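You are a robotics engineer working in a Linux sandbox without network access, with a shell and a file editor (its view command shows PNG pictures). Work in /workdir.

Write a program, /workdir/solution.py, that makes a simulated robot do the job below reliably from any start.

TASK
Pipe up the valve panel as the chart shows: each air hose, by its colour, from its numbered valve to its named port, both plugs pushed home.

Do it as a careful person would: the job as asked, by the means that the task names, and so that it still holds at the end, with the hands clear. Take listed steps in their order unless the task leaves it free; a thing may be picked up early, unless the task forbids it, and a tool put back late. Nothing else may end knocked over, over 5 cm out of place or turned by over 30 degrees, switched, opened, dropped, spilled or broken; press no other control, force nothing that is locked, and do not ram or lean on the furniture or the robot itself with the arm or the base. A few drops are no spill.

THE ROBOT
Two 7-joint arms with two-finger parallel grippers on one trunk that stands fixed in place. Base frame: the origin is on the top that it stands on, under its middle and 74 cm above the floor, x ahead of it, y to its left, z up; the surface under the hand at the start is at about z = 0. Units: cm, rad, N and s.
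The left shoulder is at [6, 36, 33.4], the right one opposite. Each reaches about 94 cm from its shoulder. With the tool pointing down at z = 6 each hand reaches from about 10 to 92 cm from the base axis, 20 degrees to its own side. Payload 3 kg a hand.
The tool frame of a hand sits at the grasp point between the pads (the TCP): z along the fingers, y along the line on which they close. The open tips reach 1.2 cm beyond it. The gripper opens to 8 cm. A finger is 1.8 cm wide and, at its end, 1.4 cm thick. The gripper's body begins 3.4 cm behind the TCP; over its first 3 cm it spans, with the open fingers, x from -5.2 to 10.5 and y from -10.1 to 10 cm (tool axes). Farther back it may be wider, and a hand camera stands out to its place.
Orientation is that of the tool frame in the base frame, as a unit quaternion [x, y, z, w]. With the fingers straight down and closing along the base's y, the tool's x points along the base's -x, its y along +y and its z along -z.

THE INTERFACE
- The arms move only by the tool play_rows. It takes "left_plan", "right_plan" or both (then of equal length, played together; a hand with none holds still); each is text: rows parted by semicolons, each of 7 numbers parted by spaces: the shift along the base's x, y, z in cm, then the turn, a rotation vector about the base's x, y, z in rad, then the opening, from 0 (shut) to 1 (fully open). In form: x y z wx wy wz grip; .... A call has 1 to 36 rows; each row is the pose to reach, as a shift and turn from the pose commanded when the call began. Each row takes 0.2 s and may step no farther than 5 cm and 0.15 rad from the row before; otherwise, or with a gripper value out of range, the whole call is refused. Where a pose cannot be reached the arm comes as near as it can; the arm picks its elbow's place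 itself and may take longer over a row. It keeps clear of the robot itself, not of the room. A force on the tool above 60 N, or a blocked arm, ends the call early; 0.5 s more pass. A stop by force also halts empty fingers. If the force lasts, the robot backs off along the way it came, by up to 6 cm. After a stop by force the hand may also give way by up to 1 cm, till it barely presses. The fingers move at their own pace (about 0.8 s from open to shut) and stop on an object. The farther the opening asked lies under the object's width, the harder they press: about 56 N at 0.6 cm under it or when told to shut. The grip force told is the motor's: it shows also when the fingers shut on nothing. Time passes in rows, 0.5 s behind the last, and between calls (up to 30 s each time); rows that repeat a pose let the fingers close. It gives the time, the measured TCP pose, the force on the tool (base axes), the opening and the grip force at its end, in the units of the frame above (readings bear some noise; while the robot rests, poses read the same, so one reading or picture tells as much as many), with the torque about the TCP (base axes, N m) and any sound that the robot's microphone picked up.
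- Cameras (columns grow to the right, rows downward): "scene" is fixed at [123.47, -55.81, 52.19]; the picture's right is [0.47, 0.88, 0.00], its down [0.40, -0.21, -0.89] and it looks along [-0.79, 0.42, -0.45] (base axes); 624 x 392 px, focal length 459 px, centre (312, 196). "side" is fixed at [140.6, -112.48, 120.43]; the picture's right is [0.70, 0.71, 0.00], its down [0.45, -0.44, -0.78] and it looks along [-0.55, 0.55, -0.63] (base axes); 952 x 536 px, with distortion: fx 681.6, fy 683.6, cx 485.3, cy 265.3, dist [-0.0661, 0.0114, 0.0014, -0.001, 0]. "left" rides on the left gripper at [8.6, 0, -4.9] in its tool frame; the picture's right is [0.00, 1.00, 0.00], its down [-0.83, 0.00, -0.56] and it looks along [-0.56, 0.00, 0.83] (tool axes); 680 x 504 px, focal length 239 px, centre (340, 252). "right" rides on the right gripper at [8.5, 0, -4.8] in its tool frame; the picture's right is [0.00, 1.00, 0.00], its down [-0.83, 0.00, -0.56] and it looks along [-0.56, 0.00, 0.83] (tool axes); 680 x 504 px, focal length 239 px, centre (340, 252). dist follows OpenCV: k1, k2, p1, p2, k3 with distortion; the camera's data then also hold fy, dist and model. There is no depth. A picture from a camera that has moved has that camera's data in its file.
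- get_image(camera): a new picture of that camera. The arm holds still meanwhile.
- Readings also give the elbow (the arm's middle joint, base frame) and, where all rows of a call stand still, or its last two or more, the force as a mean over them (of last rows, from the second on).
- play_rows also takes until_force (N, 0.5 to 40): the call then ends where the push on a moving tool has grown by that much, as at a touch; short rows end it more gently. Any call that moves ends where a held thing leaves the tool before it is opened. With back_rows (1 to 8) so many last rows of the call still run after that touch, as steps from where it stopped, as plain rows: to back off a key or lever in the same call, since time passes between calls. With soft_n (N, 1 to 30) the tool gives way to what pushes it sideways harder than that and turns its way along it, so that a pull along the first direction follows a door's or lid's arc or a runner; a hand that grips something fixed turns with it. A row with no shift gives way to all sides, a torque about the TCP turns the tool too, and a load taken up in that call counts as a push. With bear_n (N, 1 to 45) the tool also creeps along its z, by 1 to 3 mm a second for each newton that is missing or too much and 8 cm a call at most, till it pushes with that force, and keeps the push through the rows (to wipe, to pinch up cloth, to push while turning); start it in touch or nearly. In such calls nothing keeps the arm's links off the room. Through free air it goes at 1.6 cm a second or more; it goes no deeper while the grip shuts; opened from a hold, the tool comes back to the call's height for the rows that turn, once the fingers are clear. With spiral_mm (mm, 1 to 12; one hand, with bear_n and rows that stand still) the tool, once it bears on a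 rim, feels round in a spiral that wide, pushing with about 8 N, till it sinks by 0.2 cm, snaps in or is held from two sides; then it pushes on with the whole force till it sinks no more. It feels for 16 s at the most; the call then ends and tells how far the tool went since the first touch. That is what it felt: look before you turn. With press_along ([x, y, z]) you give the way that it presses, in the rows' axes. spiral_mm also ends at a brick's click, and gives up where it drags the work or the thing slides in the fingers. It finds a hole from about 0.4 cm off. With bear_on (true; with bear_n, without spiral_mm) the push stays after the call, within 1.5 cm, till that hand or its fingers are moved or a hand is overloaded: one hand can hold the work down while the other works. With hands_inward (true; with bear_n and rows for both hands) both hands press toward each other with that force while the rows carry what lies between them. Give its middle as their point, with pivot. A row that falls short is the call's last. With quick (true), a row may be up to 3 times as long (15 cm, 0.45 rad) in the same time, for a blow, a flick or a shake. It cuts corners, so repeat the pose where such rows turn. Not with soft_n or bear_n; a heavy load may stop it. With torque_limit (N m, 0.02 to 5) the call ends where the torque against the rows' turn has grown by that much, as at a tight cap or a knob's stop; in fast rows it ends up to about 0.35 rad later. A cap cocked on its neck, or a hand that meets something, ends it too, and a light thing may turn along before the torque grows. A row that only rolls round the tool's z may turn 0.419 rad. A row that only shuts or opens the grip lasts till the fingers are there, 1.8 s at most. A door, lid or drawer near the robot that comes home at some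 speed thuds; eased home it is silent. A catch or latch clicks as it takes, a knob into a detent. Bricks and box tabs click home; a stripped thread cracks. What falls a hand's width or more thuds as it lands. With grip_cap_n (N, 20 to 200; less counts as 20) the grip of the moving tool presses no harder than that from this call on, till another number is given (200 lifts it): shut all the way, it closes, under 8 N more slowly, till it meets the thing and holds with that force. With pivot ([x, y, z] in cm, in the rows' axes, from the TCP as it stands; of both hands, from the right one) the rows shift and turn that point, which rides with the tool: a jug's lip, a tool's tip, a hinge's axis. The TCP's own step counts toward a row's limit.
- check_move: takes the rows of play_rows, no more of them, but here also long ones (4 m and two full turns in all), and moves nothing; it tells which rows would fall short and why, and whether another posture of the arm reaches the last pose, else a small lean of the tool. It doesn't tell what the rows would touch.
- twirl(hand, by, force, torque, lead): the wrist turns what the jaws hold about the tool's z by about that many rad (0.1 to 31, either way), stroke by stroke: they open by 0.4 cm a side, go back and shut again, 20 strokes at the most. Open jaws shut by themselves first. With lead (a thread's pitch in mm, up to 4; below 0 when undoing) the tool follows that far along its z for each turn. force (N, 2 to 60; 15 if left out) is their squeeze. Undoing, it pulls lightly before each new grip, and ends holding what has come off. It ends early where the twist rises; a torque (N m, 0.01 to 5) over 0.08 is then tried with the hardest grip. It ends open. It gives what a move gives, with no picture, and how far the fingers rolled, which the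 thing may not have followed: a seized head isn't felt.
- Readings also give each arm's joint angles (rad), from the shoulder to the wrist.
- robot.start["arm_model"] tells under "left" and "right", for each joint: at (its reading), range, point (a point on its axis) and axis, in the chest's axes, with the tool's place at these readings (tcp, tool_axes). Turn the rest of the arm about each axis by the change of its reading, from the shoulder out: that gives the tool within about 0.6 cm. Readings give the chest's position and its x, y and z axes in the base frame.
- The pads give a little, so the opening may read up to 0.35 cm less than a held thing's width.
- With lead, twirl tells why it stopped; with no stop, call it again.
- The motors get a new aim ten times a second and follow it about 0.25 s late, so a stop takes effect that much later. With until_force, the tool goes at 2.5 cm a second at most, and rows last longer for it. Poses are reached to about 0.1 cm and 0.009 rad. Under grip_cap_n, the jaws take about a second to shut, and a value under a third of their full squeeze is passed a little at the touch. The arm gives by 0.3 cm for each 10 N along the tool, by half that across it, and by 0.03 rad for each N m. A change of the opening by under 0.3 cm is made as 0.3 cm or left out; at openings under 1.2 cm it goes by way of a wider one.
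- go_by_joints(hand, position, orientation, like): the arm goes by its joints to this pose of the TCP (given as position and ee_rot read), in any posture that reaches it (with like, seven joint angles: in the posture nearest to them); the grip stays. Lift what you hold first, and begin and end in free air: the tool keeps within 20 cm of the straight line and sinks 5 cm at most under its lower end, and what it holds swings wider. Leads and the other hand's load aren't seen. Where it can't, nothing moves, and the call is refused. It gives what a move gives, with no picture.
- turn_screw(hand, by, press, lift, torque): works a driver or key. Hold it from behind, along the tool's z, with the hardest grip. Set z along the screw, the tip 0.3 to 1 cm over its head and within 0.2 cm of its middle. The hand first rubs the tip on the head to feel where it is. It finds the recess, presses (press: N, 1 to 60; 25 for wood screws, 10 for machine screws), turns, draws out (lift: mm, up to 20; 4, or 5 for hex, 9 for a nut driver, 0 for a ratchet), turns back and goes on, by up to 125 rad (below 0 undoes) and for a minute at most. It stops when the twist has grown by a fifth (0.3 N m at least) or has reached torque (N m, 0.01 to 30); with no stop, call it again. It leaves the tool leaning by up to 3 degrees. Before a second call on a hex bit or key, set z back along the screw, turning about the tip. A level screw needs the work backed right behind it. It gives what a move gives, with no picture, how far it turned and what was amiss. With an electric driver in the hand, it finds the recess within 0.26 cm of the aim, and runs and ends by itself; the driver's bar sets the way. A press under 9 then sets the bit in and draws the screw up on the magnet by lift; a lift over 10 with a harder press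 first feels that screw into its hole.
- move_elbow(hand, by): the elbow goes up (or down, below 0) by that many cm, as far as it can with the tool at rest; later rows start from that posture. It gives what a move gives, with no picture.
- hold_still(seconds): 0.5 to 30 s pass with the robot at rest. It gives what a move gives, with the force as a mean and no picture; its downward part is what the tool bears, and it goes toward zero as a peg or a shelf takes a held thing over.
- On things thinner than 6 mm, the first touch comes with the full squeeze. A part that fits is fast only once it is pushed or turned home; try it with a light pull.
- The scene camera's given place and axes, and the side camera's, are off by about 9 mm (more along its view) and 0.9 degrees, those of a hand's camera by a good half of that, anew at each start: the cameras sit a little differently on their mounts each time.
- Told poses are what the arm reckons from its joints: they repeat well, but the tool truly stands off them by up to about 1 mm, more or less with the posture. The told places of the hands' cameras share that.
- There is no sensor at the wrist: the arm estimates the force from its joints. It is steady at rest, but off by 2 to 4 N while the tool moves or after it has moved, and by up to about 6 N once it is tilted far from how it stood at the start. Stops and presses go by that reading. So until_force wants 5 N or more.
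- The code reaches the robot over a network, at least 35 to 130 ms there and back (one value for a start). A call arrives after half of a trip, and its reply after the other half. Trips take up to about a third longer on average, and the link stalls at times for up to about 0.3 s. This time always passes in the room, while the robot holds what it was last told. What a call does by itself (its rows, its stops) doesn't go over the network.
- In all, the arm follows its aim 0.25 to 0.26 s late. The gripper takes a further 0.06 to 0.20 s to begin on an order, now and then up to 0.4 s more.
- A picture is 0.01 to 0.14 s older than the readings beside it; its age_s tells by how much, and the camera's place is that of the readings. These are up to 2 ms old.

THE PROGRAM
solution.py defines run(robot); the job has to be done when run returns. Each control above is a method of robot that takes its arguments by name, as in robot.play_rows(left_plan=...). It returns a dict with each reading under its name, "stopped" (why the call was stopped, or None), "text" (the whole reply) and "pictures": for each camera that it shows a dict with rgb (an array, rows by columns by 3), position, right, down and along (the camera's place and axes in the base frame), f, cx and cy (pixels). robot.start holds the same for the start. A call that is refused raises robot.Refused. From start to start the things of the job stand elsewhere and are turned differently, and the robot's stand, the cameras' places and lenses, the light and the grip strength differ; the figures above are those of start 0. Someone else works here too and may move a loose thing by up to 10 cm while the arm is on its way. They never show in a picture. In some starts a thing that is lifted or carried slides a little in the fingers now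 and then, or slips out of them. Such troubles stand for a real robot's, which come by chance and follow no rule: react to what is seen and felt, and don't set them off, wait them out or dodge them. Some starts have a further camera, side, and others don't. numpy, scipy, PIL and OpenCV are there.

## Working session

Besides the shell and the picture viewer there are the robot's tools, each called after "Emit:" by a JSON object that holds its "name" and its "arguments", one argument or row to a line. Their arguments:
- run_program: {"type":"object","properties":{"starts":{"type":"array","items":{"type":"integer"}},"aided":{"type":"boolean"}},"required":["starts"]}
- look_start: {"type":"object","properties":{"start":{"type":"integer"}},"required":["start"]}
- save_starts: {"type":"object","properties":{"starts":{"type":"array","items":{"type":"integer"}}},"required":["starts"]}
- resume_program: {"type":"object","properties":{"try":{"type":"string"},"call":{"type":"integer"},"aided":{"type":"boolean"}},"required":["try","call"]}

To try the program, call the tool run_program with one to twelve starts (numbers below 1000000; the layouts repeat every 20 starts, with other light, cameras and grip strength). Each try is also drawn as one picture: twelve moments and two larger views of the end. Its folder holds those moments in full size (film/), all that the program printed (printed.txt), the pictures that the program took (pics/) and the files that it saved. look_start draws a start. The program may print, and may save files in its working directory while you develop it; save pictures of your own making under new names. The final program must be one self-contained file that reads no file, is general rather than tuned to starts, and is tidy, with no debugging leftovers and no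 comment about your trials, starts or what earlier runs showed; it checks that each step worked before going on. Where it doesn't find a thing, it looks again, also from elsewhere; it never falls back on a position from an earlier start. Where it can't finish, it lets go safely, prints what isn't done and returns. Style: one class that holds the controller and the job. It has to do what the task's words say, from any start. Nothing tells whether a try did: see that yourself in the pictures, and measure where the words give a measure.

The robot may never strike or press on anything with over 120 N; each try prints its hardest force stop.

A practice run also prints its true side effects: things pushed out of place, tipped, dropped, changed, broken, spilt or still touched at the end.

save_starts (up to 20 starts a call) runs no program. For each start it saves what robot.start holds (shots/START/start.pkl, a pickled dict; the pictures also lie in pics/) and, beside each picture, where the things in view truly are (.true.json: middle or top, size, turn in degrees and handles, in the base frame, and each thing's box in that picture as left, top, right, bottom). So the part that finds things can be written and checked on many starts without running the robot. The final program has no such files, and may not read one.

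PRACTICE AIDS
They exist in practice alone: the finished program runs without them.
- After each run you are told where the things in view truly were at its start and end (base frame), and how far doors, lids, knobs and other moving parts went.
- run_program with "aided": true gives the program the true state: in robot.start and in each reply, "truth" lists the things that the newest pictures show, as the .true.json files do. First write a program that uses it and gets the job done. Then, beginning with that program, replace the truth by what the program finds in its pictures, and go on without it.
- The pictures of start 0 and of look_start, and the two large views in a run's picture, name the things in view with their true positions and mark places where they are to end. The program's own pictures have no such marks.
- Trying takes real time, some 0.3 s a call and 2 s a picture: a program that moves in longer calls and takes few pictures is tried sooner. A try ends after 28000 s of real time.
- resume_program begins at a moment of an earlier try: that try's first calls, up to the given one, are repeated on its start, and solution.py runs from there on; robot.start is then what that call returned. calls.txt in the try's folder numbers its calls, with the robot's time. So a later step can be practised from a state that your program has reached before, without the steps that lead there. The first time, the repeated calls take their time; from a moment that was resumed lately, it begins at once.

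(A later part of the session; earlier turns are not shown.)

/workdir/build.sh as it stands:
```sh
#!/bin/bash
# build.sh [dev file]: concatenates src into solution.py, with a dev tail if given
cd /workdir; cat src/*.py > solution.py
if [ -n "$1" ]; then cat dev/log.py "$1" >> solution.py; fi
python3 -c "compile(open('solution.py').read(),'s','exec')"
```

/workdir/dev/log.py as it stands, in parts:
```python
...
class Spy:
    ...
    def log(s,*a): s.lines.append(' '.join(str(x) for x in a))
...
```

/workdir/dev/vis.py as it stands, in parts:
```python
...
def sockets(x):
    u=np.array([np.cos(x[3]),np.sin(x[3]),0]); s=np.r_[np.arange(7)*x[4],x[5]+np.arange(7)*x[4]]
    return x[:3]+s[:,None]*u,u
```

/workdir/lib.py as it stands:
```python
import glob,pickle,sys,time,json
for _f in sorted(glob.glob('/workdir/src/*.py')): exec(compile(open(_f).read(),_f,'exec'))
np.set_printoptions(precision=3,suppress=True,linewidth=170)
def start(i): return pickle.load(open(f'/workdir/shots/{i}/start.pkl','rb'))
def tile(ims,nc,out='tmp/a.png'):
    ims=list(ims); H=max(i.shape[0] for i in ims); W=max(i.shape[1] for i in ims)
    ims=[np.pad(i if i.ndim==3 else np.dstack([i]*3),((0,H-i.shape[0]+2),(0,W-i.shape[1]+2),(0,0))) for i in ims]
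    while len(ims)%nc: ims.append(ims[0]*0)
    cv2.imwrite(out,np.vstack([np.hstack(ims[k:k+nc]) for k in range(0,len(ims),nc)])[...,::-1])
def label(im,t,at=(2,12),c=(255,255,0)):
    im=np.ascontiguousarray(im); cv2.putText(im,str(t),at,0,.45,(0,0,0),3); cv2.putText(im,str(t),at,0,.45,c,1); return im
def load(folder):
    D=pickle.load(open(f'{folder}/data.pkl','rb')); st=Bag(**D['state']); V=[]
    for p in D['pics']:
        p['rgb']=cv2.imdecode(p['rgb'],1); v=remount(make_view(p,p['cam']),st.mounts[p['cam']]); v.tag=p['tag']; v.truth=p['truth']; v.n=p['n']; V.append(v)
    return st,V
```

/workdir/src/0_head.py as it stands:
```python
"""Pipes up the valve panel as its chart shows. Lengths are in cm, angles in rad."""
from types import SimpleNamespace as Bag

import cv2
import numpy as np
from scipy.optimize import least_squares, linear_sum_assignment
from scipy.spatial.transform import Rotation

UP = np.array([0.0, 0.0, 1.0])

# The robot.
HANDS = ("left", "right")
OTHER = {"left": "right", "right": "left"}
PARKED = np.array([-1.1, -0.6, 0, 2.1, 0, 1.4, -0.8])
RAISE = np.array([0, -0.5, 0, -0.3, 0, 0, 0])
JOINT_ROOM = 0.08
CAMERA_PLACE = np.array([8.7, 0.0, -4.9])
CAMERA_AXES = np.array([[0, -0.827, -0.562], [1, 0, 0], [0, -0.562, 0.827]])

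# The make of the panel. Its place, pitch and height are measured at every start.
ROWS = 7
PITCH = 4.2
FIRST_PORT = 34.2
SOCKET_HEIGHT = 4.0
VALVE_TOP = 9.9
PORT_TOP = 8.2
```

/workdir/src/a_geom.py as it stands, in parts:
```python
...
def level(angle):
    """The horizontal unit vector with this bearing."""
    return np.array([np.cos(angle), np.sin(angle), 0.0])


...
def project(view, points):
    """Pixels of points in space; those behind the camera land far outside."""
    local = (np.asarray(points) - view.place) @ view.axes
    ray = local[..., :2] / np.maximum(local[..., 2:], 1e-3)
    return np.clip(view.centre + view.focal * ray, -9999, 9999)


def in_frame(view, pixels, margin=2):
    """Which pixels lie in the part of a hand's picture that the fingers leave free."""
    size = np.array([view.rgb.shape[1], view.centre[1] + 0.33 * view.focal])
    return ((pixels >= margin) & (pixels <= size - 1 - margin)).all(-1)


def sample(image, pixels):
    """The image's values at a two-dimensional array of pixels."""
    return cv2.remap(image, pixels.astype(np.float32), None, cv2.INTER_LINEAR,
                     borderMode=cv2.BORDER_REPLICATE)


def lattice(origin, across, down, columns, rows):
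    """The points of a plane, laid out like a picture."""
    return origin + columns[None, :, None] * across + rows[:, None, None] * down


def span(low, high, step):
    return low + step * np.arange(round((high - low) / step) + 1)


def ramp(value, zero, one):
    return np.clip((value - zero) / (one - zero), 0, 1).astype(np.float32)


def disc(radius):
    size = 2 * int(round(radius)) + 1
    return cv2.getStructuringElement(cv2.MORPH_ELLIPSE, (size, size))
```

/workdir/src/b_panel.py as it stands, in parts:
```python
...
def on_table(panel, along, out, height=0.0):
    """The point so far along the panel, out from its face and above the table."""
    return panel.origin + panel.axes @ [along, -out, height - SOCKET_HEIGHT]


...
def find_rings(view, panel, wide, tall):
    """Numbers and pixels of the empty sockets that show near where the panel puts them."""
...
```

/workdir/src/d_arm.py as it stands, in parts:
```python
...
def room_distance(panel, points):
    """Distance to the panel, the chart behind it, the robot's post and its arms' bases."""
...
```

```bash
cd /workdir && cat >> lib.py <<'E'
def folder(i): return sorted(glob.glob(f'/workdir/runs/00[789]_start{i}'))[-1]
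E
python3 - <<'E'
exec(open('lib.py').read())
for i in (4,7,9,13):
    st,V=load(folder(i)); print(i,st.mounts)
    print([(lambda n,p:(len(n),round(float(abs(project(v,st.panel.sockets[n])-p).max()),1)) if n else 0)(*find_rings(v,st.panel,1,1)) for v in V if v.tag.startswith('calib')])
ims=[]
for i in range(20):
    if i==15: continue
    st,V=load(folder(i)); P=st.panel; v=[v for v in V if v.tag.startswith('run')][0]
    px=project(v,lattice(on_table(P,0,0,.5),P.along,-P.inward,span(-30,90,.25),span(-8,54,.25)))
    ims.append(label(sample(v.rgb,px)*in_frame(v,px)[...,None],i))
tile(ims,4)
E
```

```text
4 {'left': array([-0.144, -0.268,  0.128, -0.002,  0.003, -0.006]), 'right': array([ 0.059,  0.558,  1.399, -0.002, -0.007,  0.001])}
[(11, 1.0), (13, 0.8), (11, 0.5), (7, 0.4), (7, 0.8), (7, 0.7), (6, 0.8), 0, (12, 0.7), (11, 0.4), (6, 0.5), (7, 0.7), (7, 0.3), (6, 0.6)]
7 {'left': array([ 0.62 ,  0.209,  0.622, -0.006,  0.001,  0.004]), 'right': array([ 0.533,  0.126,  0.15 , -0.001,  0.004,  0.001])}
[0, (12, 0.9), (11, 1.0), (6, 0.4), (5, 0.3), (7, 0.7), (7, 0.5), (6, 0.5), (12, 0.4), (8, 0.6), (6, 0.4), (5, 0.3), (7, 0.3), (5, 0.4)]
9 {'left': array([-0.213,  0.48 ,  0.738, -0.004, -0.002, -0.004]), 'right': array([-0.929,  0.344, -1.246,  0.002, -0.006, -0.005])}
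[0, (12, 1.1), (11, 1.4), (6, 0.4), (6, 0.7), (7, 0.7), (7, 0.6), (4, 0.4), (13, 1.4), (11, 1.4), (7, 0.8), (5, 0.7), (7, 0.8), (5, 0.9)]
13 {'left': array([-0.034, -0.001, -1.821,  0.002, -0.004,  0.003]), 'right': array([-0.088,  1.45 ,  0.244, -0.002, -0.009, -0.008])}
[0, (13, 0.6), (12, 1.0), (7, 0.5), (7, 0.3), (7, 0.3), (7, 0.2), (7, 0.5), (4, 0.5), (13, 1.4), (11, 1.3), (6, 1.1), (5, 0.9), (7, 0.5), (5, 0.7)]
```

View /workdir/tmp/a.png

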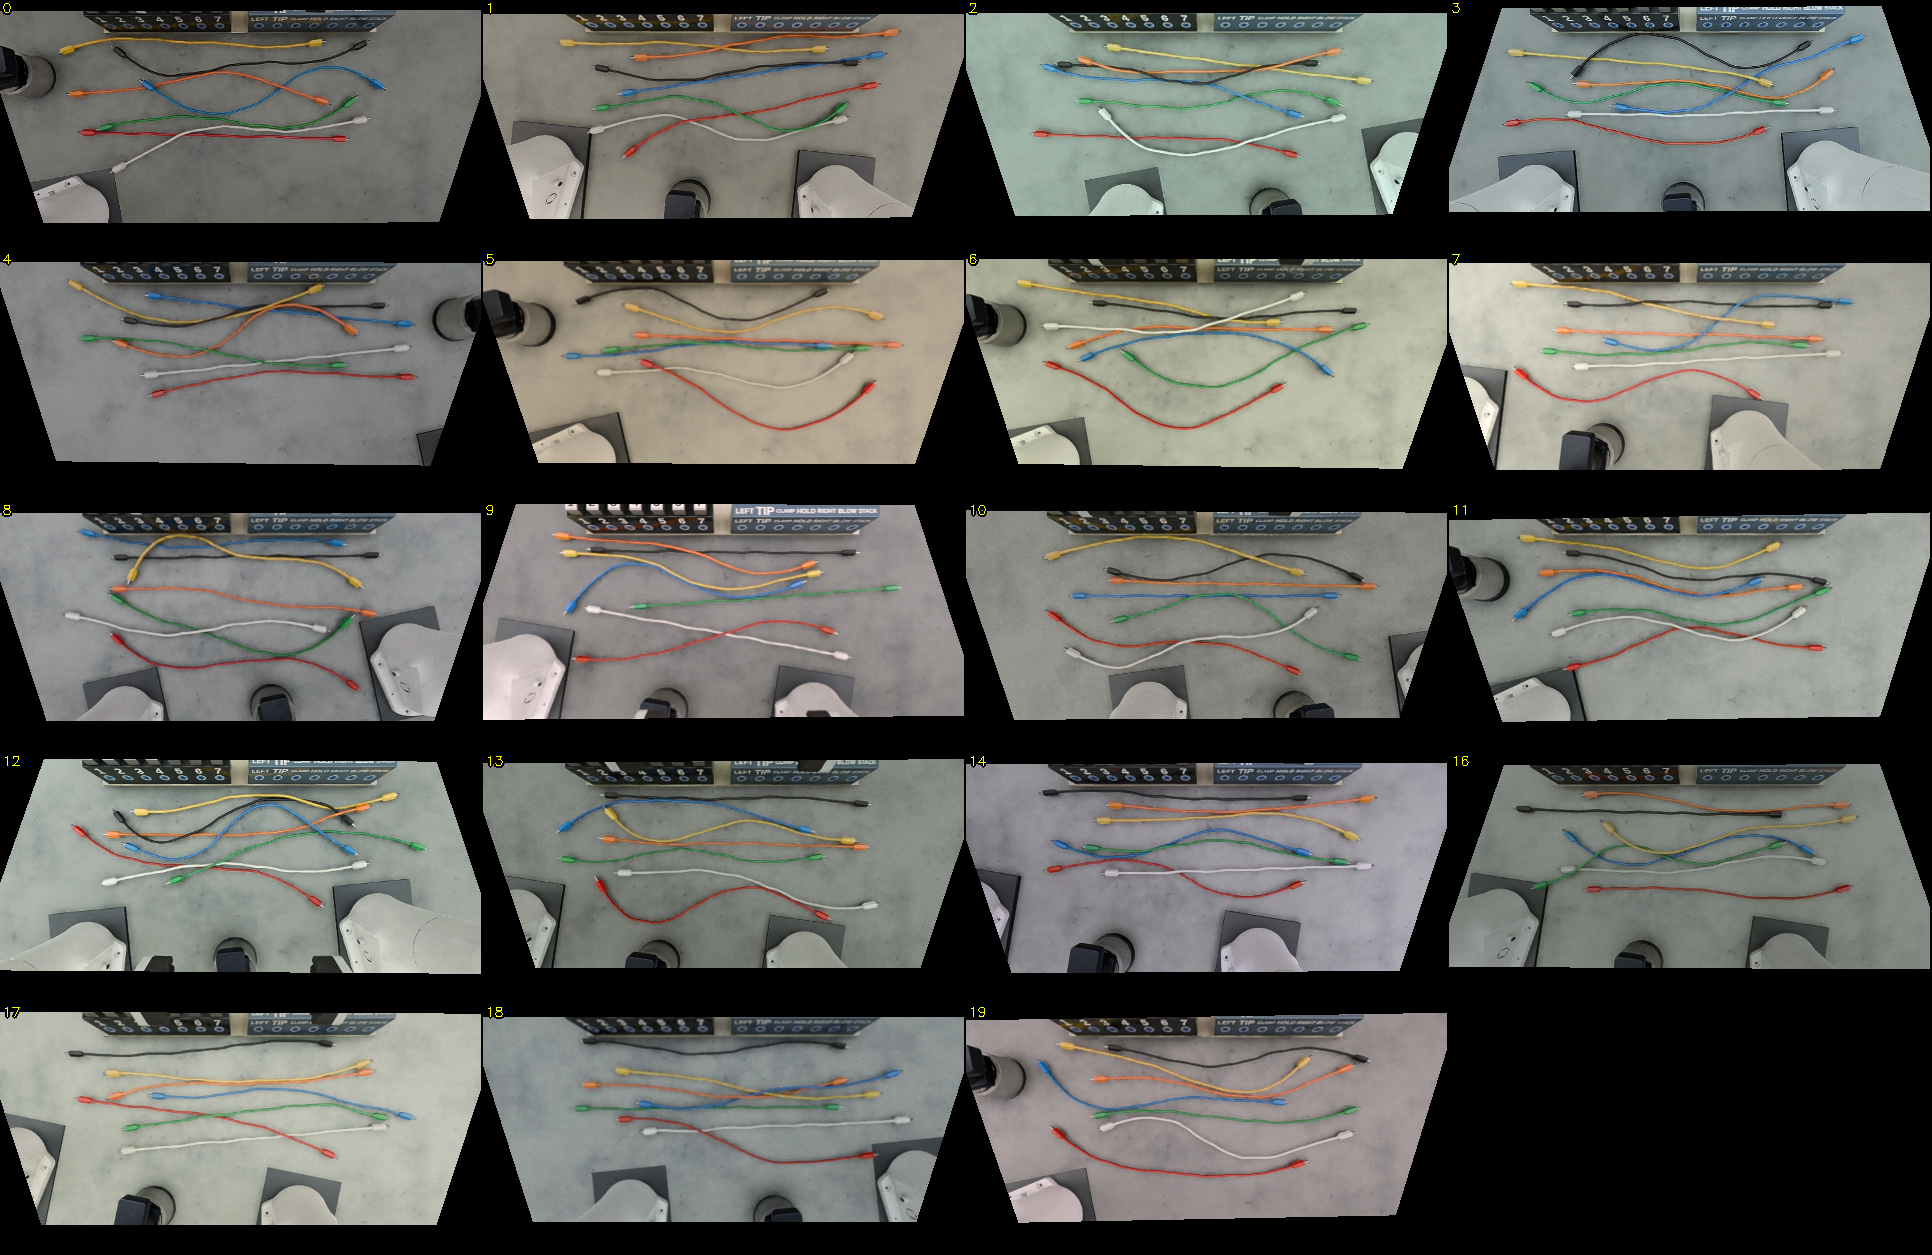

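```bash
cd /workdir && cat > tmp/t.py <<'E'
exec(open('lib.py').read())
rows=[];ims=[]
for i in range(20):
    if i==15: continue
    st,V=load(folder(i)); P=st.panel
    for h in HANDS:
        v=[v for v in V if v.tag.startswith('run') and v.camera==h][0]
        pts=lattice(on_table(P,0,0,.5),P.along,-P.inward,span(-25,85,.15),span(1.5,42,.15))
        px=project(v,pts); im=sample(v.rgb,px); ok=in_frame(v,px)&(room_distance(P,pts)>1)
        bg=np.median(im[ok],0); r=im/bg
        a=r[...,0]-(r[...,1]+r[...,2])/2; b=(r[...,1]-r[...,2])*.866
        hue=np.degrees(np.arctan2(b,a)); c=np.hypot(a,b)
        H=np.histogram((hue[ok&(c>.35)]+30)%360,280,(0,280))[0]
        rows.append(np.repeat(np.clip(H*2.5,0,255)[None].astype(np.uint8),8,0).repeat(4,1))
        L=r.mean(-1)
        out=[]
        for h0 in (0,22,48,140,208):
            m=ok&(abs((hue-h0+180)%360-180)<(11 if h0<60 else 25))&(c>.25); out.append(np.percentile(c[m],90))
        print(i,h[0],bg,np.round(out,2),np.round(np.percentile(L[ok&(c<.2)],[.2,99.8]),2))
        if (i,h) in ((5,'right'),(7,'right'),(17,'right'),(18,'right'),(10,'right'),(9,'left')): ims.append(cv2.resize(im[:220,420:720],None,fx=2,fy=2))
tile(ims,3); cv2.imwrite('tmp/b.png',np.vstack(rows))
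E
python3 tmp/t.py | awk 'NR%3==0'; python3 - <<'E'
import cv2,numpy as np
a=cv2.imread('/workdir/tmp/a.png');b=cv2.imread('/workdir/tmp/b.png')
for d in range(0,250,10): cv2.line(b,((d+30)*4,0),((d+30)*4,8 if d%50 else 20),(0,0,255))
b=np.pad(b,((0,0),(0,a.shape[1]-b.shape[1]),(0,0))); cv2.imwrite('/workdir/tmp/a.png',np.vstack([a,b]))
E
```

```text
1 l [131. 122. 116.] [0.88 0.85 0.68 0.52 0.75] [0.31 1.43]
2 r [147. 166. 155.] [0.77 0.73 0.58 0.41 0.61] [0.31 1.48]
4 l [143. 135. 122.] [0.77 0.82 0.68 0.45 0.78] [0.27 1.34]
5 r [170. 157. 137.] [0.66 0.58 0.45 0.36 0.52] [0.2  1.19]
7 l [130. 134. 128.] [0.65 0.55 0.46 0.32 0.53] [0.31 1.31]
8 r [137. 138. 138.] [0.72 0.78 0.74 0.46 0.65] [0.28 1.41]
10 l [143. 147. 132.] [0.74 0.69 0.58 0.43 0.58] [0.34 1.42]
11 r [150. 153. 147.] [0.8  0.75 0.63 0.43 0.63] [0.24 1.32]
13 l [149. 140. 138.] [0.9  0.83 0.7  0.49 0.77] [0.31 1.46]
14 r [142. 139. 145.] [0.73 0.77 0.64 0.42 0.66] [0.22 1.4 ]
17 l [218. 213. 216.] [0.55 0.5  0.41 0.33 0.42] [0.33 1.18]
18 r [134. 140. 139.] [0.69 0.74 0.63 0.41 0.6 ] [0.3 1.3]
```

View /workdir/tmp/a.png

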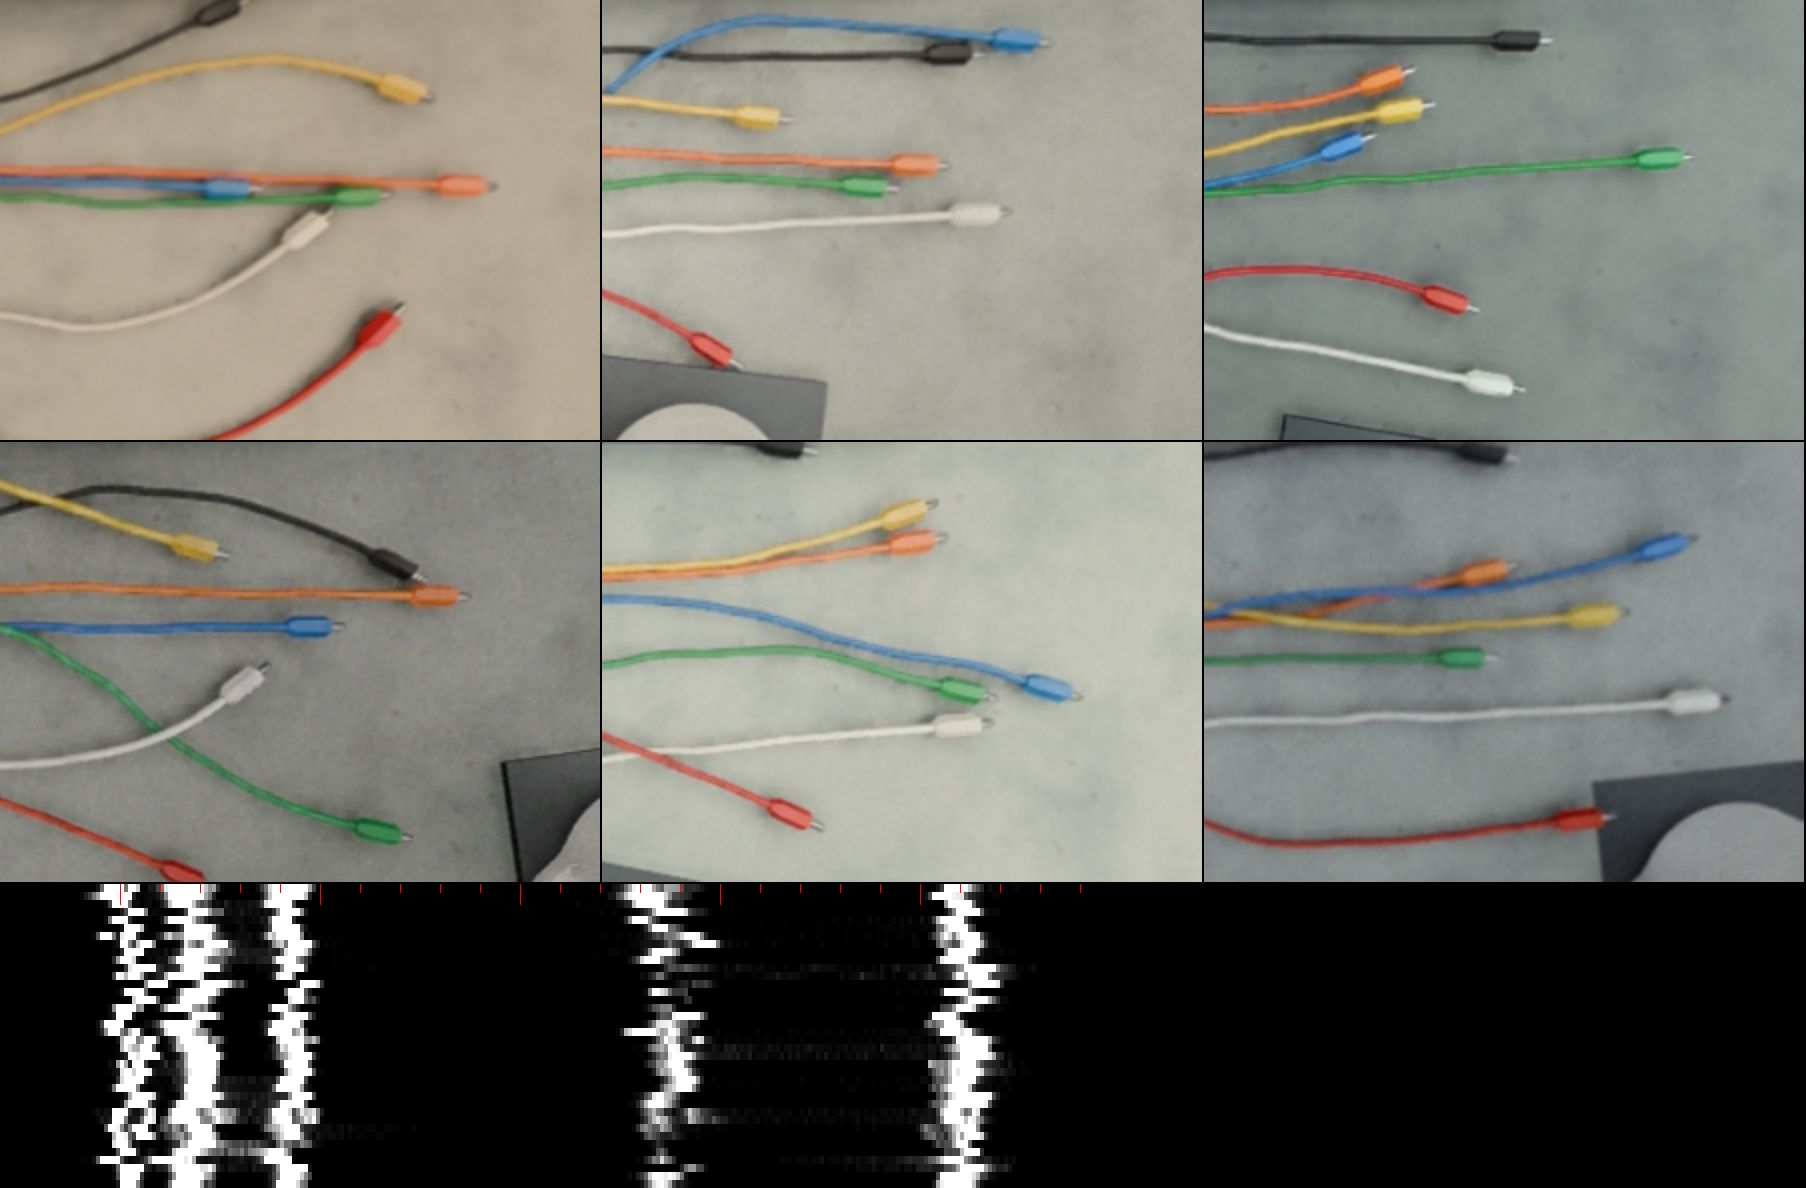

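```bash
cd /workdir
cat > src/c_hoses.py <<'E'
# ---------------------------------------------------------------- the hoses


def hue_and_chroma(colours):
    red, green, blue = np.moveaxis(colours, -1, 0)
    a, b = red - (green + blue) / 2, 0.866 * (green - blue)
    return (np.degrees(np.arctan2(b, a)) + 60) % 360 - 60, np.hypot(a, b)


def split_red_from_orange(hues):
    split = 11.0
    for _ in range(6):
        red, orange = hues[(hues > split - 18) & (hues < split)], hues[abs(hues - split - 9) < 9]
        if min(len(red), len(orange)) > 100:
            split = (np.median(red) + np.median(orange)) / 2
    return split


def map_table(view, panel, middle, size, step, split=None):
    """The table from above, as one layer of likeness (0 to 1) for each hose colour."""
    corner = middle - size[0] / 2 * panel.along + size[1] / 2 * panel.inward
    points = lattice(corner, panel.along, -panel.inward, *(span(0, side, step) for side in size))
    pixels, shape = project(view, points), points.shape[1::-1]
    coarse = cv2.resize(points, (2 * size[0], 2 * size[1]))
    hidden = np.min([room_distance(panel, coarse + part * (view.place - coarse))
                     for part in span(0, 0.7, 0.1)], axis=0)
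    seen = in_frame(view, pixels) & (cv2.resize(hidden, shape) > 0.8)
    picture = sample(cv2.GaussianBlur(view.rgb, (0, 0), 0.6), pixels)
    picture[~seen] = np.median(picture[seen] if seen.any() else 128, axis=0 if seen.any() else None)
    balanced = picture / np.median(picture, axis=(0, 1))
    grey = np.uint8(np.clip(100 * balanced.mean(-1), 1, 255))
    ground = cv2.medianBlur(grey, 2 * round(4 / step) + 1)
    hue, chroma = hue_and_chroma(balanced * 100 / np.maximum(ground, 80)[..., None])
    light, neutral = grey / ground, ramp(chroma, 0.22, 0.12)
    vivid = max(np.percentile(chroma, 99), 0.35)
    split = split or split_red_from_orange(hue[chroma > 0.6 * vivid])
    bands = {"red": (split - 22, split, 0.45), "orange": (split, split + 20, 0.45),
             "yellow": (split + 20, 65, 0.35), "green": (105, 170, 0.25), "blue": (190, 235, 0.35)}
    layers = {colour: ramp(hue, low - 2, low + 2) * ramp(hue, high + 2, high - 2)
              * ramp(chroma / vivid, 0.6 * half, 1.4 * half)
              for colour, (low, high, half) in bands.items()}
    plates = np.maximum(abs(points[..., 0] - 2) - 4, abs(abs(points[..., 1]) - 36)) < 11
    glare = np.clip(np.percentile(light * (neutral > 0.5) * ~plates, 99.8) - 1, 0.12, 0.3)
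    layers["white"] = neutral * ramp(light - 1, 0.2 * glare, 0.65 * glare)
    layers["black"] = neutral * ramp(light, 0.68, 0.48) * ~plates
    layers = {colour: np.float32(layer * seen) for colour, layer in layers.items()}
    return Bag(corner=corner, axes=np.column_stack([panel.along, -panel.inward]) / step, step=step,
               points=points, layers=layers, split=split, picture=picture)


def read_map(table, layer, points):
    pixels = (points - table.corner) @ table.axes
    return map_coordinates(layer, np.moveaxis(pixels[..., ::-1], -1, 0), order=1)


def other_hoses(table, colour):
    return np.max([layer for name, layer in table.layers.items() if name != colour], axis=0)


def patch(place, heading, lengthwise, crosswise):
    """The points of a level rectangle, laid out about a place and a heading."""
    return lattice(place, level(heading), level(heading + np.pi / 2), lengthwise, crosswise)


def plug_pattern():
    """Where a plug and its hose's end show their colour from above, and how much that counts."""
    lengthwise, crosswise = span(-4.4, 3.6, 0.2), span(-1.4, 1.4, 0.2)
    ahead, aside = np.meshgrid(lengthwise, abs(crosswise))
    radius = np.interp(ahead, [-2.3, -1.6], [0.33, 0.78])
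    shown = ramp(aside - radius, 0.15, -0.15) * ramp(ahead, 0.9, 0.6)
    weight = np.where(ahead < -2.6, 0.6, 1.0) * ~((aside < 0.5) & (ahead > 0.9) & (ahead < 2.3))
    return Bag(lengthwise=lengthwise, crosswise=crosswise, shown=shown,
               weight=weight / np.linalg.norm(weight * shown))


PLUG_PATTERN = plug_pattern()


def find_plugs(table, colour):
    """The plugs of this colour that lie on the table, the most certain first."""
    layer, cover, pattern = table.layers[colour], other_hoses(table, colour), PLUG_PATTERN

    def misfits(values):
        points = patch(np.r_[values[:2], table.corner[2]], values[2],
                       pattern.lengthwise, pattern.crosswise)
        wanted = pattern.shown * (1 - 0.6 * read_map(table, cover, points))
        return (pattern.weight * (read_map(table, layer, points) - wanted)).ravel()

    thick = cv2.GaussianBlur(layer, (0, 0), 0.55 / table.step)
    peaks = (thick > 0.5) & (thick == cv2.dilate(thick, disc(1.2 / table.step)))
    plugs = []
    for spot in table.points[peaks][np.argsort(-thick[peaks])][:10]:
        starts = [np.r_[(spot + 0.5 * level(heading))[:2], heading]
                  for heading in np.arange(24) * np.pi / 12]
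        fit = least_squares(misfits, min(starts, key=lambda start: (misfits(start) ** 2).sum()),
                            lambda values: np.transpose([(misfits(values + nudge) - misfits(
                                values - nudge)) / 0.06 for nudge in 0.03 * np.eye(3)]), max_nfev=12)
        plug = Bag(colour=colour, place=np.r_[fit.x[:2], table.corner[2]], heading=fit.x[2],
                   doubt=2 * fit.cost)
        if plug.doubt < 0.6 and all(np.linalg.norm(plug.place - p.place) > 1.2 for p in plugs):
            plugs.append(plug)
    return sorted(plugs, key=lambda plug: plug.doubt)


def follow_hose(table, colour, place, heading):
    """Points a centimetre apart along a hose, from a place on it as far as it shows."""
    layer = cv2.GaussianBlur(table.layers[colour], (0, 0), 0.2 / table.step)
    gain = layer + 0.2 * other_hoses(table, colour) * (1 - layer) - 0.3
    bends = span(-0.45, 0.45, 0.09)
    lines, headings, scores = place[None, None], np.array([heading]), np.zeros(1)
    best, line = 0, lines[0]
    for _ in range(HOSE_LENGTH):
        headings = (headings[:, None] + bends).ravel()
        lines = np.repeat(lines, len(bends), axis=0)
        ends = lines[:, -1] + np.column_stack([np.cos(headings), np.sin(headings), 0 * headings])
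        again = np.linalg.norm(lines - ends[:, None], axis=-1).min(1) < 0.7
        scores = (scores[:, None] - 3 * bends ** 2).ravel() + read_map(table, gain, ends) - again
        order = np.argsort(-scores)
        cells = np.round(np.column_stack([ends[:, :2] * 3, headings * 5]))[order]
        keep = order[np.sort(np.unique(cells, axis=0, return_index=True)[1])[:60]]
        lines = np.concatenate([lines, ends[:, None]], axis=1)[keep]
        headings, scores = headings[keep], scores[keep]
        if scores[0] > best:
            best, line = scores[0], lines[0]
    return line


E
python3 - <<'E'
s=open('src/0_head.py').read()
s=s.replace('from scipy.optimize','from scipy.ndimage import map_coordinates\nfrom scipy.optimize').replace('PORT_TOP = 8.2\n','PORT_TOP = 8.2\n\n# The make of the hoses, between and about the middles of their plugs.\nHOSE_LENGTH = 63\nPLUG_RADIUS = 0.72\n')
open('src/0_head.py','w').write(s)
E
cat >> lib.py <<'E'
COL=dict(red=(255,0,0),orange=(255,140,0),yellow=(255,255,0),green=(0,200,0),blue=(40,110,255),white=(255,255,255),black=(200,0,200))
def paint(T):
    return np.clip(sum(l[...,None]*np.array(COL[c]) for c,l in T.layers.items()),0,255).astype(np.uint8)
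def px(T,p): return np.round((np.asarray(p)-T.corner)@T.axes).astype(np.int32)
E
cat > tmp/t.py <<'E'
exec(open('lib.py').read())
ims=[]; errs=[]
for i in range(20):
    if i==15: continue
    st,V=load(folder(i)); P=st.panel
    for h in HANDS:
        v=[v for v in V if v.tag.startswith('run') and v.camera==h][0]
        t=time.time(); T=map_table(v,P,on_table(P,30,21,.7),(116,52),.15); t1=time.time()-t
        im=paint(T)//2; out=[]; bad=False
        for c in T.layers:
            ps=find_plugs(T,c); 
            for p in ps:
                p.line=follow_hose(T,c,p.place,p.heading+np.pi) if p.doubt<.45 else []
            ds=[(round(p.doubt,2),len(p.line)) for p in ps]
            if len(ps)<2 or ds[1][0]>.3 or (len(ps)>2 and ds[2][0]<.4) or min(ds[0][1],ds[1][1])<58: out.append((c,np.array(ds[:4]).tolist())); bad=True
            for p in ps[:2]:
                if len(p.line): cv2.polylines(im,[px(T,p.line)],False,COL[c])
                cv2.arrowedLine(im,px(T,p.place),px(T,p.place+4*level(p.heading)),(0,255,255))
        print(i,h[0],round(T.split),round(t1,1),round(time.time()-t,1),out)
        if bad: ims.append(label(im,(i,h)))
tile(ims[:8],2)
E
python3 tmp/t.py
```

```text
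0 l 7 0.1 1.9 [('red', [[0.05, 64.0], [0.07, 64.0], [0.26, 40.0], [0.37, 23.0]]), ('orange', [[0.07, 64.0], [0.17, 64.0], [0.28, 44.0], [0.32, 18.0]]), ('yellow', [[0.23, 64.0], [0.43, 40.0], [0.43, 64.0], [0.45, 0.0]]), ('white', [[0.06, 64.0], [0.06, 64.0], [0.3, 64.0], [0.53, 0.0]]), ('black', [[0.15, 64.0], [0.15, 64.0], [0.26, 7.0]])]
0 r 7 0.1 1.8 [('orange', [[0.08, 64.0], [0.14, 64.0], [0.31, 43.0], [0.48, 0.0]]), ('yellow', [[0.21, 64.0], [0.36, 64.0], [0.4, 21.0], [0.43, 35.0]]), ('black', [[0.17, 64.0], [0.21, 64.0], [0.24, 6.0], [0.36, 22.0]])]
1 l 9 0.1 2.3 [('red', [[0.1, 64.0], [0.11, 64.0], [0.35, 29.0], [0.36, 33.0]]), ('orange', [[0.21, 64.0], [0.21, 64.0], [0.35, 43.0], [0.36, 21.0]]), ('yellow', [[0.18, 64.0], [0.2, 24.0], [0.23, 38.0], [0.29, 64.0]]), ('blue', [[0.11, 64.0], [0.15, 49.0], [0.16, 11.0], [0.18, 64.0]]), ('white', [[0.05, 64.0], [0.05, 64.0], [0.21, 9.0]]), ('black', [[0.05, 64.0], [0.07, 64.0], [0.32, 35.0], [0.38, 22.0]])]
1 r 12 0.1 2.1 [('red', [[0.09, 64.0], [0.1, 64.0], [0.37, 29.0], [0.53, 0.0]]), ('orange', [[0.18, 64.0], [0.21, 64.0], [0.35, 43.0], [0.36, 21.0]]), ('yellow', [[0.18, 64.0], [0.24, 38.0], [0.25, 64.0], [0.34, 23.0]]), ('blue', [[0.15, 64.0], [0.16, 50.0], [0.17, 11.0], [0.17, 64.0]]), ('white', [[0.05, 64.0], [0.05, 64.0], [0.21, 7.0]]), ('black', [[0.06, 64.0], [0.08, 64.0], [0.39, 34.0]])]
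2 l 7 0.1 2.2 [('red', [[0.11, 64.0], [0.13, 64.0], [0.35, 40.0], [0.36, 12.0]]), ('orange', [[0.18, 21.0], [0.23, 64.0], [0.25, 48.0], [0.25, 41.0]]), ('yellow', [[0.14, 38.0], [0.19, 24.0], [0.24, 64.0], [0.36, 64.0]]), ('green', [[0.1, 64.0], [0.2, 64.0], [0.34, 22.0], [0.35, 39.0]]), ('blue', [[0.15, 64.0], [0.16, 64.0], [0.21, 30.0], [0.26, 24.0]])]
2 r 11 0.1 1.9 [('orange', [[0.15, 64.0], [0.18, 21.0], [0.2, 64.0], [0.28, 48.0]]), ('yellow', [[0.14, 25.0], [0.15, 64.0], [0.17, 38.0], [0.22, 64.0]]), ('blue', [[0.12, 64.0], [0.12, 64.0], [0.26, 25.0], [0.51, 0.0]])]
3 l 11 0.1 2.1 [('orange', [[0.06, 64.0], [0.11, 64.0], [0.27, 24.0], [0.28, 37.0]]), ('green', [[0.1, 64.0], [0.11, 64.0], [0.2, 12.0], [0.24, 50.0]]), ('blue', [[0.13, 64.0], [0.18, 64.0], [0.33, 27.0], [0.35, 35.0]]), ('black', [[0.08, 64.0], [0.18, 64.0], [0.32, 18.0], [0.47, 0.0]])]
3 r 15 0.1 1.9 [('orange', [[0.1, 64.0], [0.12, 64.0], [0.25, 24.0], [0.29, 37.0]]), ('green', [[0.1, 64.0], [0.11, 64.0], [0.2, 12.0]]), ('blue', [[0.13, 64.0], [0.17, 64.0], [0.38, 28.0], [0.41, 35.0]]), ('black', [[0.22, 64.0], [0.23, 64.0], [0.32, 17.0], [0.52, 0.0]])]
4 l 12 0.1 2.4 [('orange', [[0.09, 64.0], [0.29, 64.0], [0.31, 55.0], [0.34, 40.0]]), ('yellow', [[0.18, 64.0], [0.2, 64.0], [0.34, 33.0], [0.38, 49.0]]), ('blue', [[0.19, 43.0], [0.21, 64.0], [0.24, 64.0], [0.3, 17.0]]), ('white', [[0.04, 64.0], [0.05, 64.0], [0.18, 24.0], [0.2, 4.0]]), ('black', [[0.05, 64.0], [0.13, 49.0], [0.14, 64.0], [0.36, 55.0]])]
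4 r 10 0.1 2.4 [('orange', [[0.09, 64.0], [0.21, 64.0], [0.33, 55.0], [0.36, 21.0]]), ('yellow', [[0.15, 64.0], [0.18, 64.0], [0.35, 52.0], [0.37, 47.0]]), ('blue', [[0.14, 24.0], [0.16, 64.0], [0.18, 64.0], [0.22, 44.0]]), ('white', [[0.04, 64.0], [0.04, 64.0], [0.22, 17.0], [0.25, 4.0]]), ('black', [[0.05, 64.0], [0.08, 64.0], [0.18, 34.0], [0.2, 2.0]])]
5 l 13 0.1 2.2 [('orange', [[0.09, 64.0], [0.17, 64.0], [0.27, 25.0], [0.4, 56.0]]), ('blue', [[0.06, 64.0], [0.12, 64.0], [0.32, 31.0], [0.37, 43.0]]), ('white', [[0.05, 64.0], [0.08, 64.0], [0.15, 13.0], [0.21, 47.0]]), ('black', [[0.11, 64.0], [0.29, 64.0], [0.31, 23.0], [0.46, 0.0]])]
5 r 9 0.1 2.3 [('orange', [[0.1, 64.0], [0.18, 64.0], [0.26, 25.0], [0.34, 16.0]]), ('blue', [[0.07, 64.0], [0.14, 64.0], [0.36, 56.0], [0.37, 43.0]]), ('white', [[0.05, 64.0], [0.08, 64.0], [0.12, 30.0], [0.22, 51.0]]), ('black', [[0.11, 64.0], [0.3, 64.0], [0.32, 23.0], [0.54, 0.0]])]
6 l 16 0.1 1.8 [('orange', [[0.13, 64.0], [0.15, 31.0], [0.16, 32.0], [0.18, 49.0]]), ('yellow', [[0.16, 11.0], [0.24, 64.0], [0.29, 64.0], [0.5, 0.0]]), ('white', [[0.05, 64.0], [0.07, 64.0], [0.23, 34.0], [0.52, 0.0]]), ('black', [[0.04, 64.0], [0.06, 64.0], [0.26, 32.0]])]
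6 r 11 0.1 1.8 [('orange', [[0.11, 64.0], [0.13, 64.0], [0.17, 31.0], [0.22, 13.0]]), ('yellow', [[0.15, 48.0], [0.16, 11.0], [0.2, 64.0], [0.21, 64.0]]), ('white', [[0.05, 64.0], [0.07, 64.0], [0.28, 16.0], [0.51, 0.0]]), ('black', [[0.04, 64.0], [0.06, 64.0], [0.25, 32.0], [0.39, 3.0]])]
7 l 12 0.1 1.8 [('orange', [[0.11, 64.0], [0.13, 64.0], [0.3, 34.0], [0.32, 27.0]]), ('yellow', [[0.17, 64.0], [0.18, 64.0], [0.3, 32.0], [0.36, 30.0]]), ('blue', [[0.11, 64.0], [0.28, 64.0], [0.34, 29.0], [0.45, 29.0]])]
7 r 8 0.1 2.2 [('orange', [[0.15, 64.0], [0.16, 64.0], [0.29, 34.0], [0.31, 27.0]]), ('yellow', [[0.18, 64.0], [0.21, 64.0], [0.25, 32.0], [0.34, 30.0]]), ('green', [[0.12, 64.0], [0.15, 64.0], [0.37, 40.0], [0.46, 0.0]]), ('blue', [[0.12, 64.0], [0.24, 64.0], [0.33, 29.0], [0.4, 9.0]]), ('white', [[0.04, 64.0], [0.11, 64.0], [0.18, 8.0], [0.26, 7.0]])]
8 l 11 0.1 1.9 [('yellow', [[0.2, 64.0], [0.23, 14.0], [0.28, 64.0], [0.38, 42.0]]), ('blue', [[0.13, 64.0], [0.2, 64.0], [0.35, 16.0], [0.4, 49.0]]), ('white', [[0.04, 64.0], [0.09, 64.0], [0.15, 3.0], [0.25, 7.0]]), ('black', [[0.07, 64.0], [0.07, 64.0], [0.22, 58.0], [0.34, 49.0]])]
8 r 7 0.1 2.0 [('yellow', [[0.25, 64.0], [0.33, 14.0], [0.34, 64.0], [0.37, 42.0]]), ('blue', [[0.13, 64.0], [0.25, 64.0], [0.3, 32.0], [0.31, 30.0]]), ('white', [[0.04, 64.0], [0.09, 64.0], [0.15, 10.0], [0.25, 3.0]]), ('black', [[0.05, 64.0], [0.06, 64.0], [0.36, 9.0]])]
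9 l 7 0.1 1.6 [('black', [[0.22, 3.0], [0.34, 4.0]])]
9 r 11 0.1 1.6 [('yellow', [[0.19, 64.0], [0.19, 64.0], [0.37, 58.0], [0.47, 0.0]]), ('white', [[0.12, 64.0], [0.15, 64.0], [0.39, 33.0], [0.54, 0.0]])]
10 l 13 0.1 1.8 [('red', [[0.1, 64.0], [0.11, 64.0], [0.26, 28.0], [0.31, 34.0]]), ('yellow', [[0.2, 64.0], [0.22, 64.0], [0.37, 20.0], [0.48, 0.0]]), ('blue', [[0.07, 64.0], [0.13, 64.0], [0.31, 29.0], [0.31, 23.0]])]
10 r 15 0.1 1.8 [('red', [[0.08, 64.0], [0.1, 64.0], [0.23, 28.0], [0.29, 34.0]]), ('yellow', [[0.19, 64.0], [0.23, 64.0], [0.36, 21.0], [0.48, 0.0]]), ('blue', [[0.1, 64.0], [0.11, 64.0], [0.29, 30.0], [0.51, 0.0]])]
11 l 13 0.1 1.6 [('orange', [[0.15, 64.0], [0.23, 64.0], [0.35, 31.0], [0.37, 15.0]]), ('yellow', [[0.18, 64.0], [0.31, 64.0], [0.46, 0.0], [0.51, 0.0]]), ('white', [[0.05, 64.0], [0.06, 64.0], [0.17, 5.0]])]
11 r 13 0.1 1.8 [('red', [[0.08, 64.0], [0.13, 64.0], [0.36, 29.0], [0.56, 0.0]]), ('white', [[0.05, 64.0], [0.05, 64.0], [0.11, 5.0], [0.42, 63.0]]), ('black', [[0.06, 64.0], [0.18, 64.0], [0.39, 19.0]])]
12 l 12 0.1 2.2 [('red', [[0.09, 64.0], [0.1, 64.0], [0.2, 29.0]]), ('orange', [[0.11, 64.0], [0.13, 64.0], [0.32, 44.0], [0.34, 49.0]]), ('yellow', [[0.17, 64.0], [0.2, 48.0], [0.22, 64.0], [0.23, 14.0]]), ('green', [[0.11, 64.0], [0.13, 64.0], [0.32, 24.0], [0.47, 0.0]]), ('black', [[0.08, 64.0], [0.14, 64.0], [0.21, 47.0], [0.4, 25.0]])]
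12 r 11 0.1 2.3 [('orange', [[0.08, 64.0], [0.13, 64.0], [0.31, 44.0], [0.36, 26.0]]), ('yellow', [[0.14, 64.0], [0.17, 64.0], [0.19, 48.0], [0.37, 33.0]]), ('white', [[0.04, 64.0], [0.07, 64.0], [0.26, 5.0], [0.27, 3.0]]), ('black', [[0.11, 64.0], [0.11, 64.0], [0.24, 47.0], [0.38, 25.0]])]
13 l 14 0.1 2.1 [('orange', [[0.15, 64.0], [0.19, 64.0], [0.35, 19.0], [0.36, 13.0]]), ('yellow', [[0.24, 64.0], [0.26, 64.0], [0.39, 51.0], [0.45, 11.0]]), ('blue', [[0.09, 64.0], [0.32, 64.0], [0.39, 19.0], [0.41, 42.0]]), ('white', [[0.08, 64.0], [0.09, 64.0], [0.17, 3.0], [0.23, 4.0]])]
13 r 12 0.1 2.1 [('orange', [[0.17, 64.0], [0.17, 64.0], [0.38, 13.0], [0.4, 18.0]]), ('yellow', [[0.21, 64.0], [0.24, 64.0], [0.37, 51.0], [0.44, 15.0]]), ('blue', [[0.07, 64.0], [0.31, 64.0], [0.36, 19.0], [0.38, 31.0]]), ('white', [[0.07, 64.0], [0.07, 64.0], [0.11, 3.0], [0.19, 4.0]]), ('black', [[0.06, 64.0], [0.19, 64.0], [0.29, 12.0]])]
14 l 8 0.1 2.0 [('orange', [[0.19, 64.0], [0.23, 64.0], [0.3, 29.0], [0.32, 31.0]]), ('yellow', [[0.19, 64.0], [0.21, 64.0], [0.38, 35.0], [0.41, 44.0]]), ('blue', [[0.1, 64.0], [0.1, 64.0], [0.23, 23.0], [0.47, 0.0]]), ('white', [[0.05, 64.0], [0.12, 64.0], [0.25, 11.0], [0.25, 21.0]])]
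14 r 8 0.1 2.2 [('orange', [[0.16, 64.0], [0.24, 64.0], [0.32, 31.0], [0.32, 29.0]]), ('yellow', [[0.19, 64.0], [0.2, 64.0], [0.34, 34.0], [0.43, 45.0]]), ('blue', [[0.1, 64.0], [0.12, 64.0], [0.25, 23.0], [0.54, 0.0]]), ('white', [[0.07, 64.0], [0.13, 64.0], [0.16, 21.0], [0.22, 4.0]])]
16 l 12 0.1 2.3 [('orange', [[0.08, 64.0], [0.16, 64.0], [0.37, 37.0], [0.39, 49.0]]), ('green', [[0.14, 64.0], [0.18, 64.0], [0.3, 29.0], [0.46, 0.0]]), ('blue', [[0.11, 64.0], [0.14, 64.0], [0.31, 36.0], [0.39, 26.0]]), ('white', [[0.09, 35.0], [0.11, 64.0], [0.14, 64.0], [0.16, 52.0]])]
16 r 13 0.1 2.3 [('orange', [[0.1, 64.0], [0.17, 64.0], [0.37, 49.0], [0.42, 45.0]]), ('white', [[0.1, 64.0], [0.11, 64.0], [0.12, 33.0], [0.13, 45.0]]), ('black', [[0.08, 64.0], [0.13, 64.0], [0.39, 55.0]])]
17 l 10 0.1 2.1 [('orange', [[0.17, 64.0], [0.18, 64.0], [0.32, 22.0], [0.32, 47.0]]), ('yellow', [[0.18, 64.0], [0.22, 64.0], [0.35, 27.0], [0.36, 12.0]]), ('white', [[0.05, 64.0], [0.16, 64.0], [0.3, 3.0], [0.32, 4.0]])]
17 r 10 0.1 2.1 [('red', [[0.1, 64.0], [0.14, 64.0], [0.38, 29.0], [0.52, 0.0]]), ('orange', [[0.19, 64.0], [0.21, 64.0], [0.35, 22.0], [0.35, 23.0]]), ('yellow', [[0.2, 64.0], [0.2, 64.0], [0.32, 13.0], [0.34, 25.0]]), ('white', [[0.04, 64.0], [0.19, 64.0], [0.34, 2.0], [0.36, 6.0]])]
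18 l 5 0.1 1.9 [('orange', [[0.14, 64.0], [0.17, 64.0], [0.18, 47.0], [0.23, 54.0]]), ('yellow', [[0.19, 27.0], [0.25, 64.0], [0.27, 64.0], [0.3, 34.0]]), ('green', [[0.07, 64.0], [0.13, 64.0], [0.27, 31.0], [0.53, 0.0]]), ('blue', [[0.11, 64.0], [0.16, 64.0], [0.3, 24.0], [0.4, 41.0]]), ('black', [[0.16, 64.0], [0.35, 64.0], [0.36, 11.0], [0.53, 0.0]])]
18 r 10 0.1 1.8 [('orange', [[0.11, 64.0], [0.16, 64.0], [0.18, 47.0], [0.22, 54.0]]), ('yellow', [[0.19, 27.0], [0.22, 64.0], [0.24, 64.0], [0.42, 45.0]]), ('blue', [[0.13, 64.0], [0.15, 64.0], [0.39, 40.0], [0.39, 23.0]]), ('black', [[0.13, 64.0], [0.45, 0.0], [0.47, 0.0], [0.47, 0.0]])]
19 l 10 0.1 1.8 [('orange', [[0.14, 64.0], [0.16, 64.0], [0.33, 39.0], [0.37, 34.0]]), ('green', [[0.07, 64.0], [0.11, 64.0], [0.39, 9.0], [0.57, 0.0]])]
19 r 9 0.1 1.5 [('orange', [[0.14, 64.0], [0.16, 64.0], [0.38, 38.0], [0.39, 34.0]])]
```

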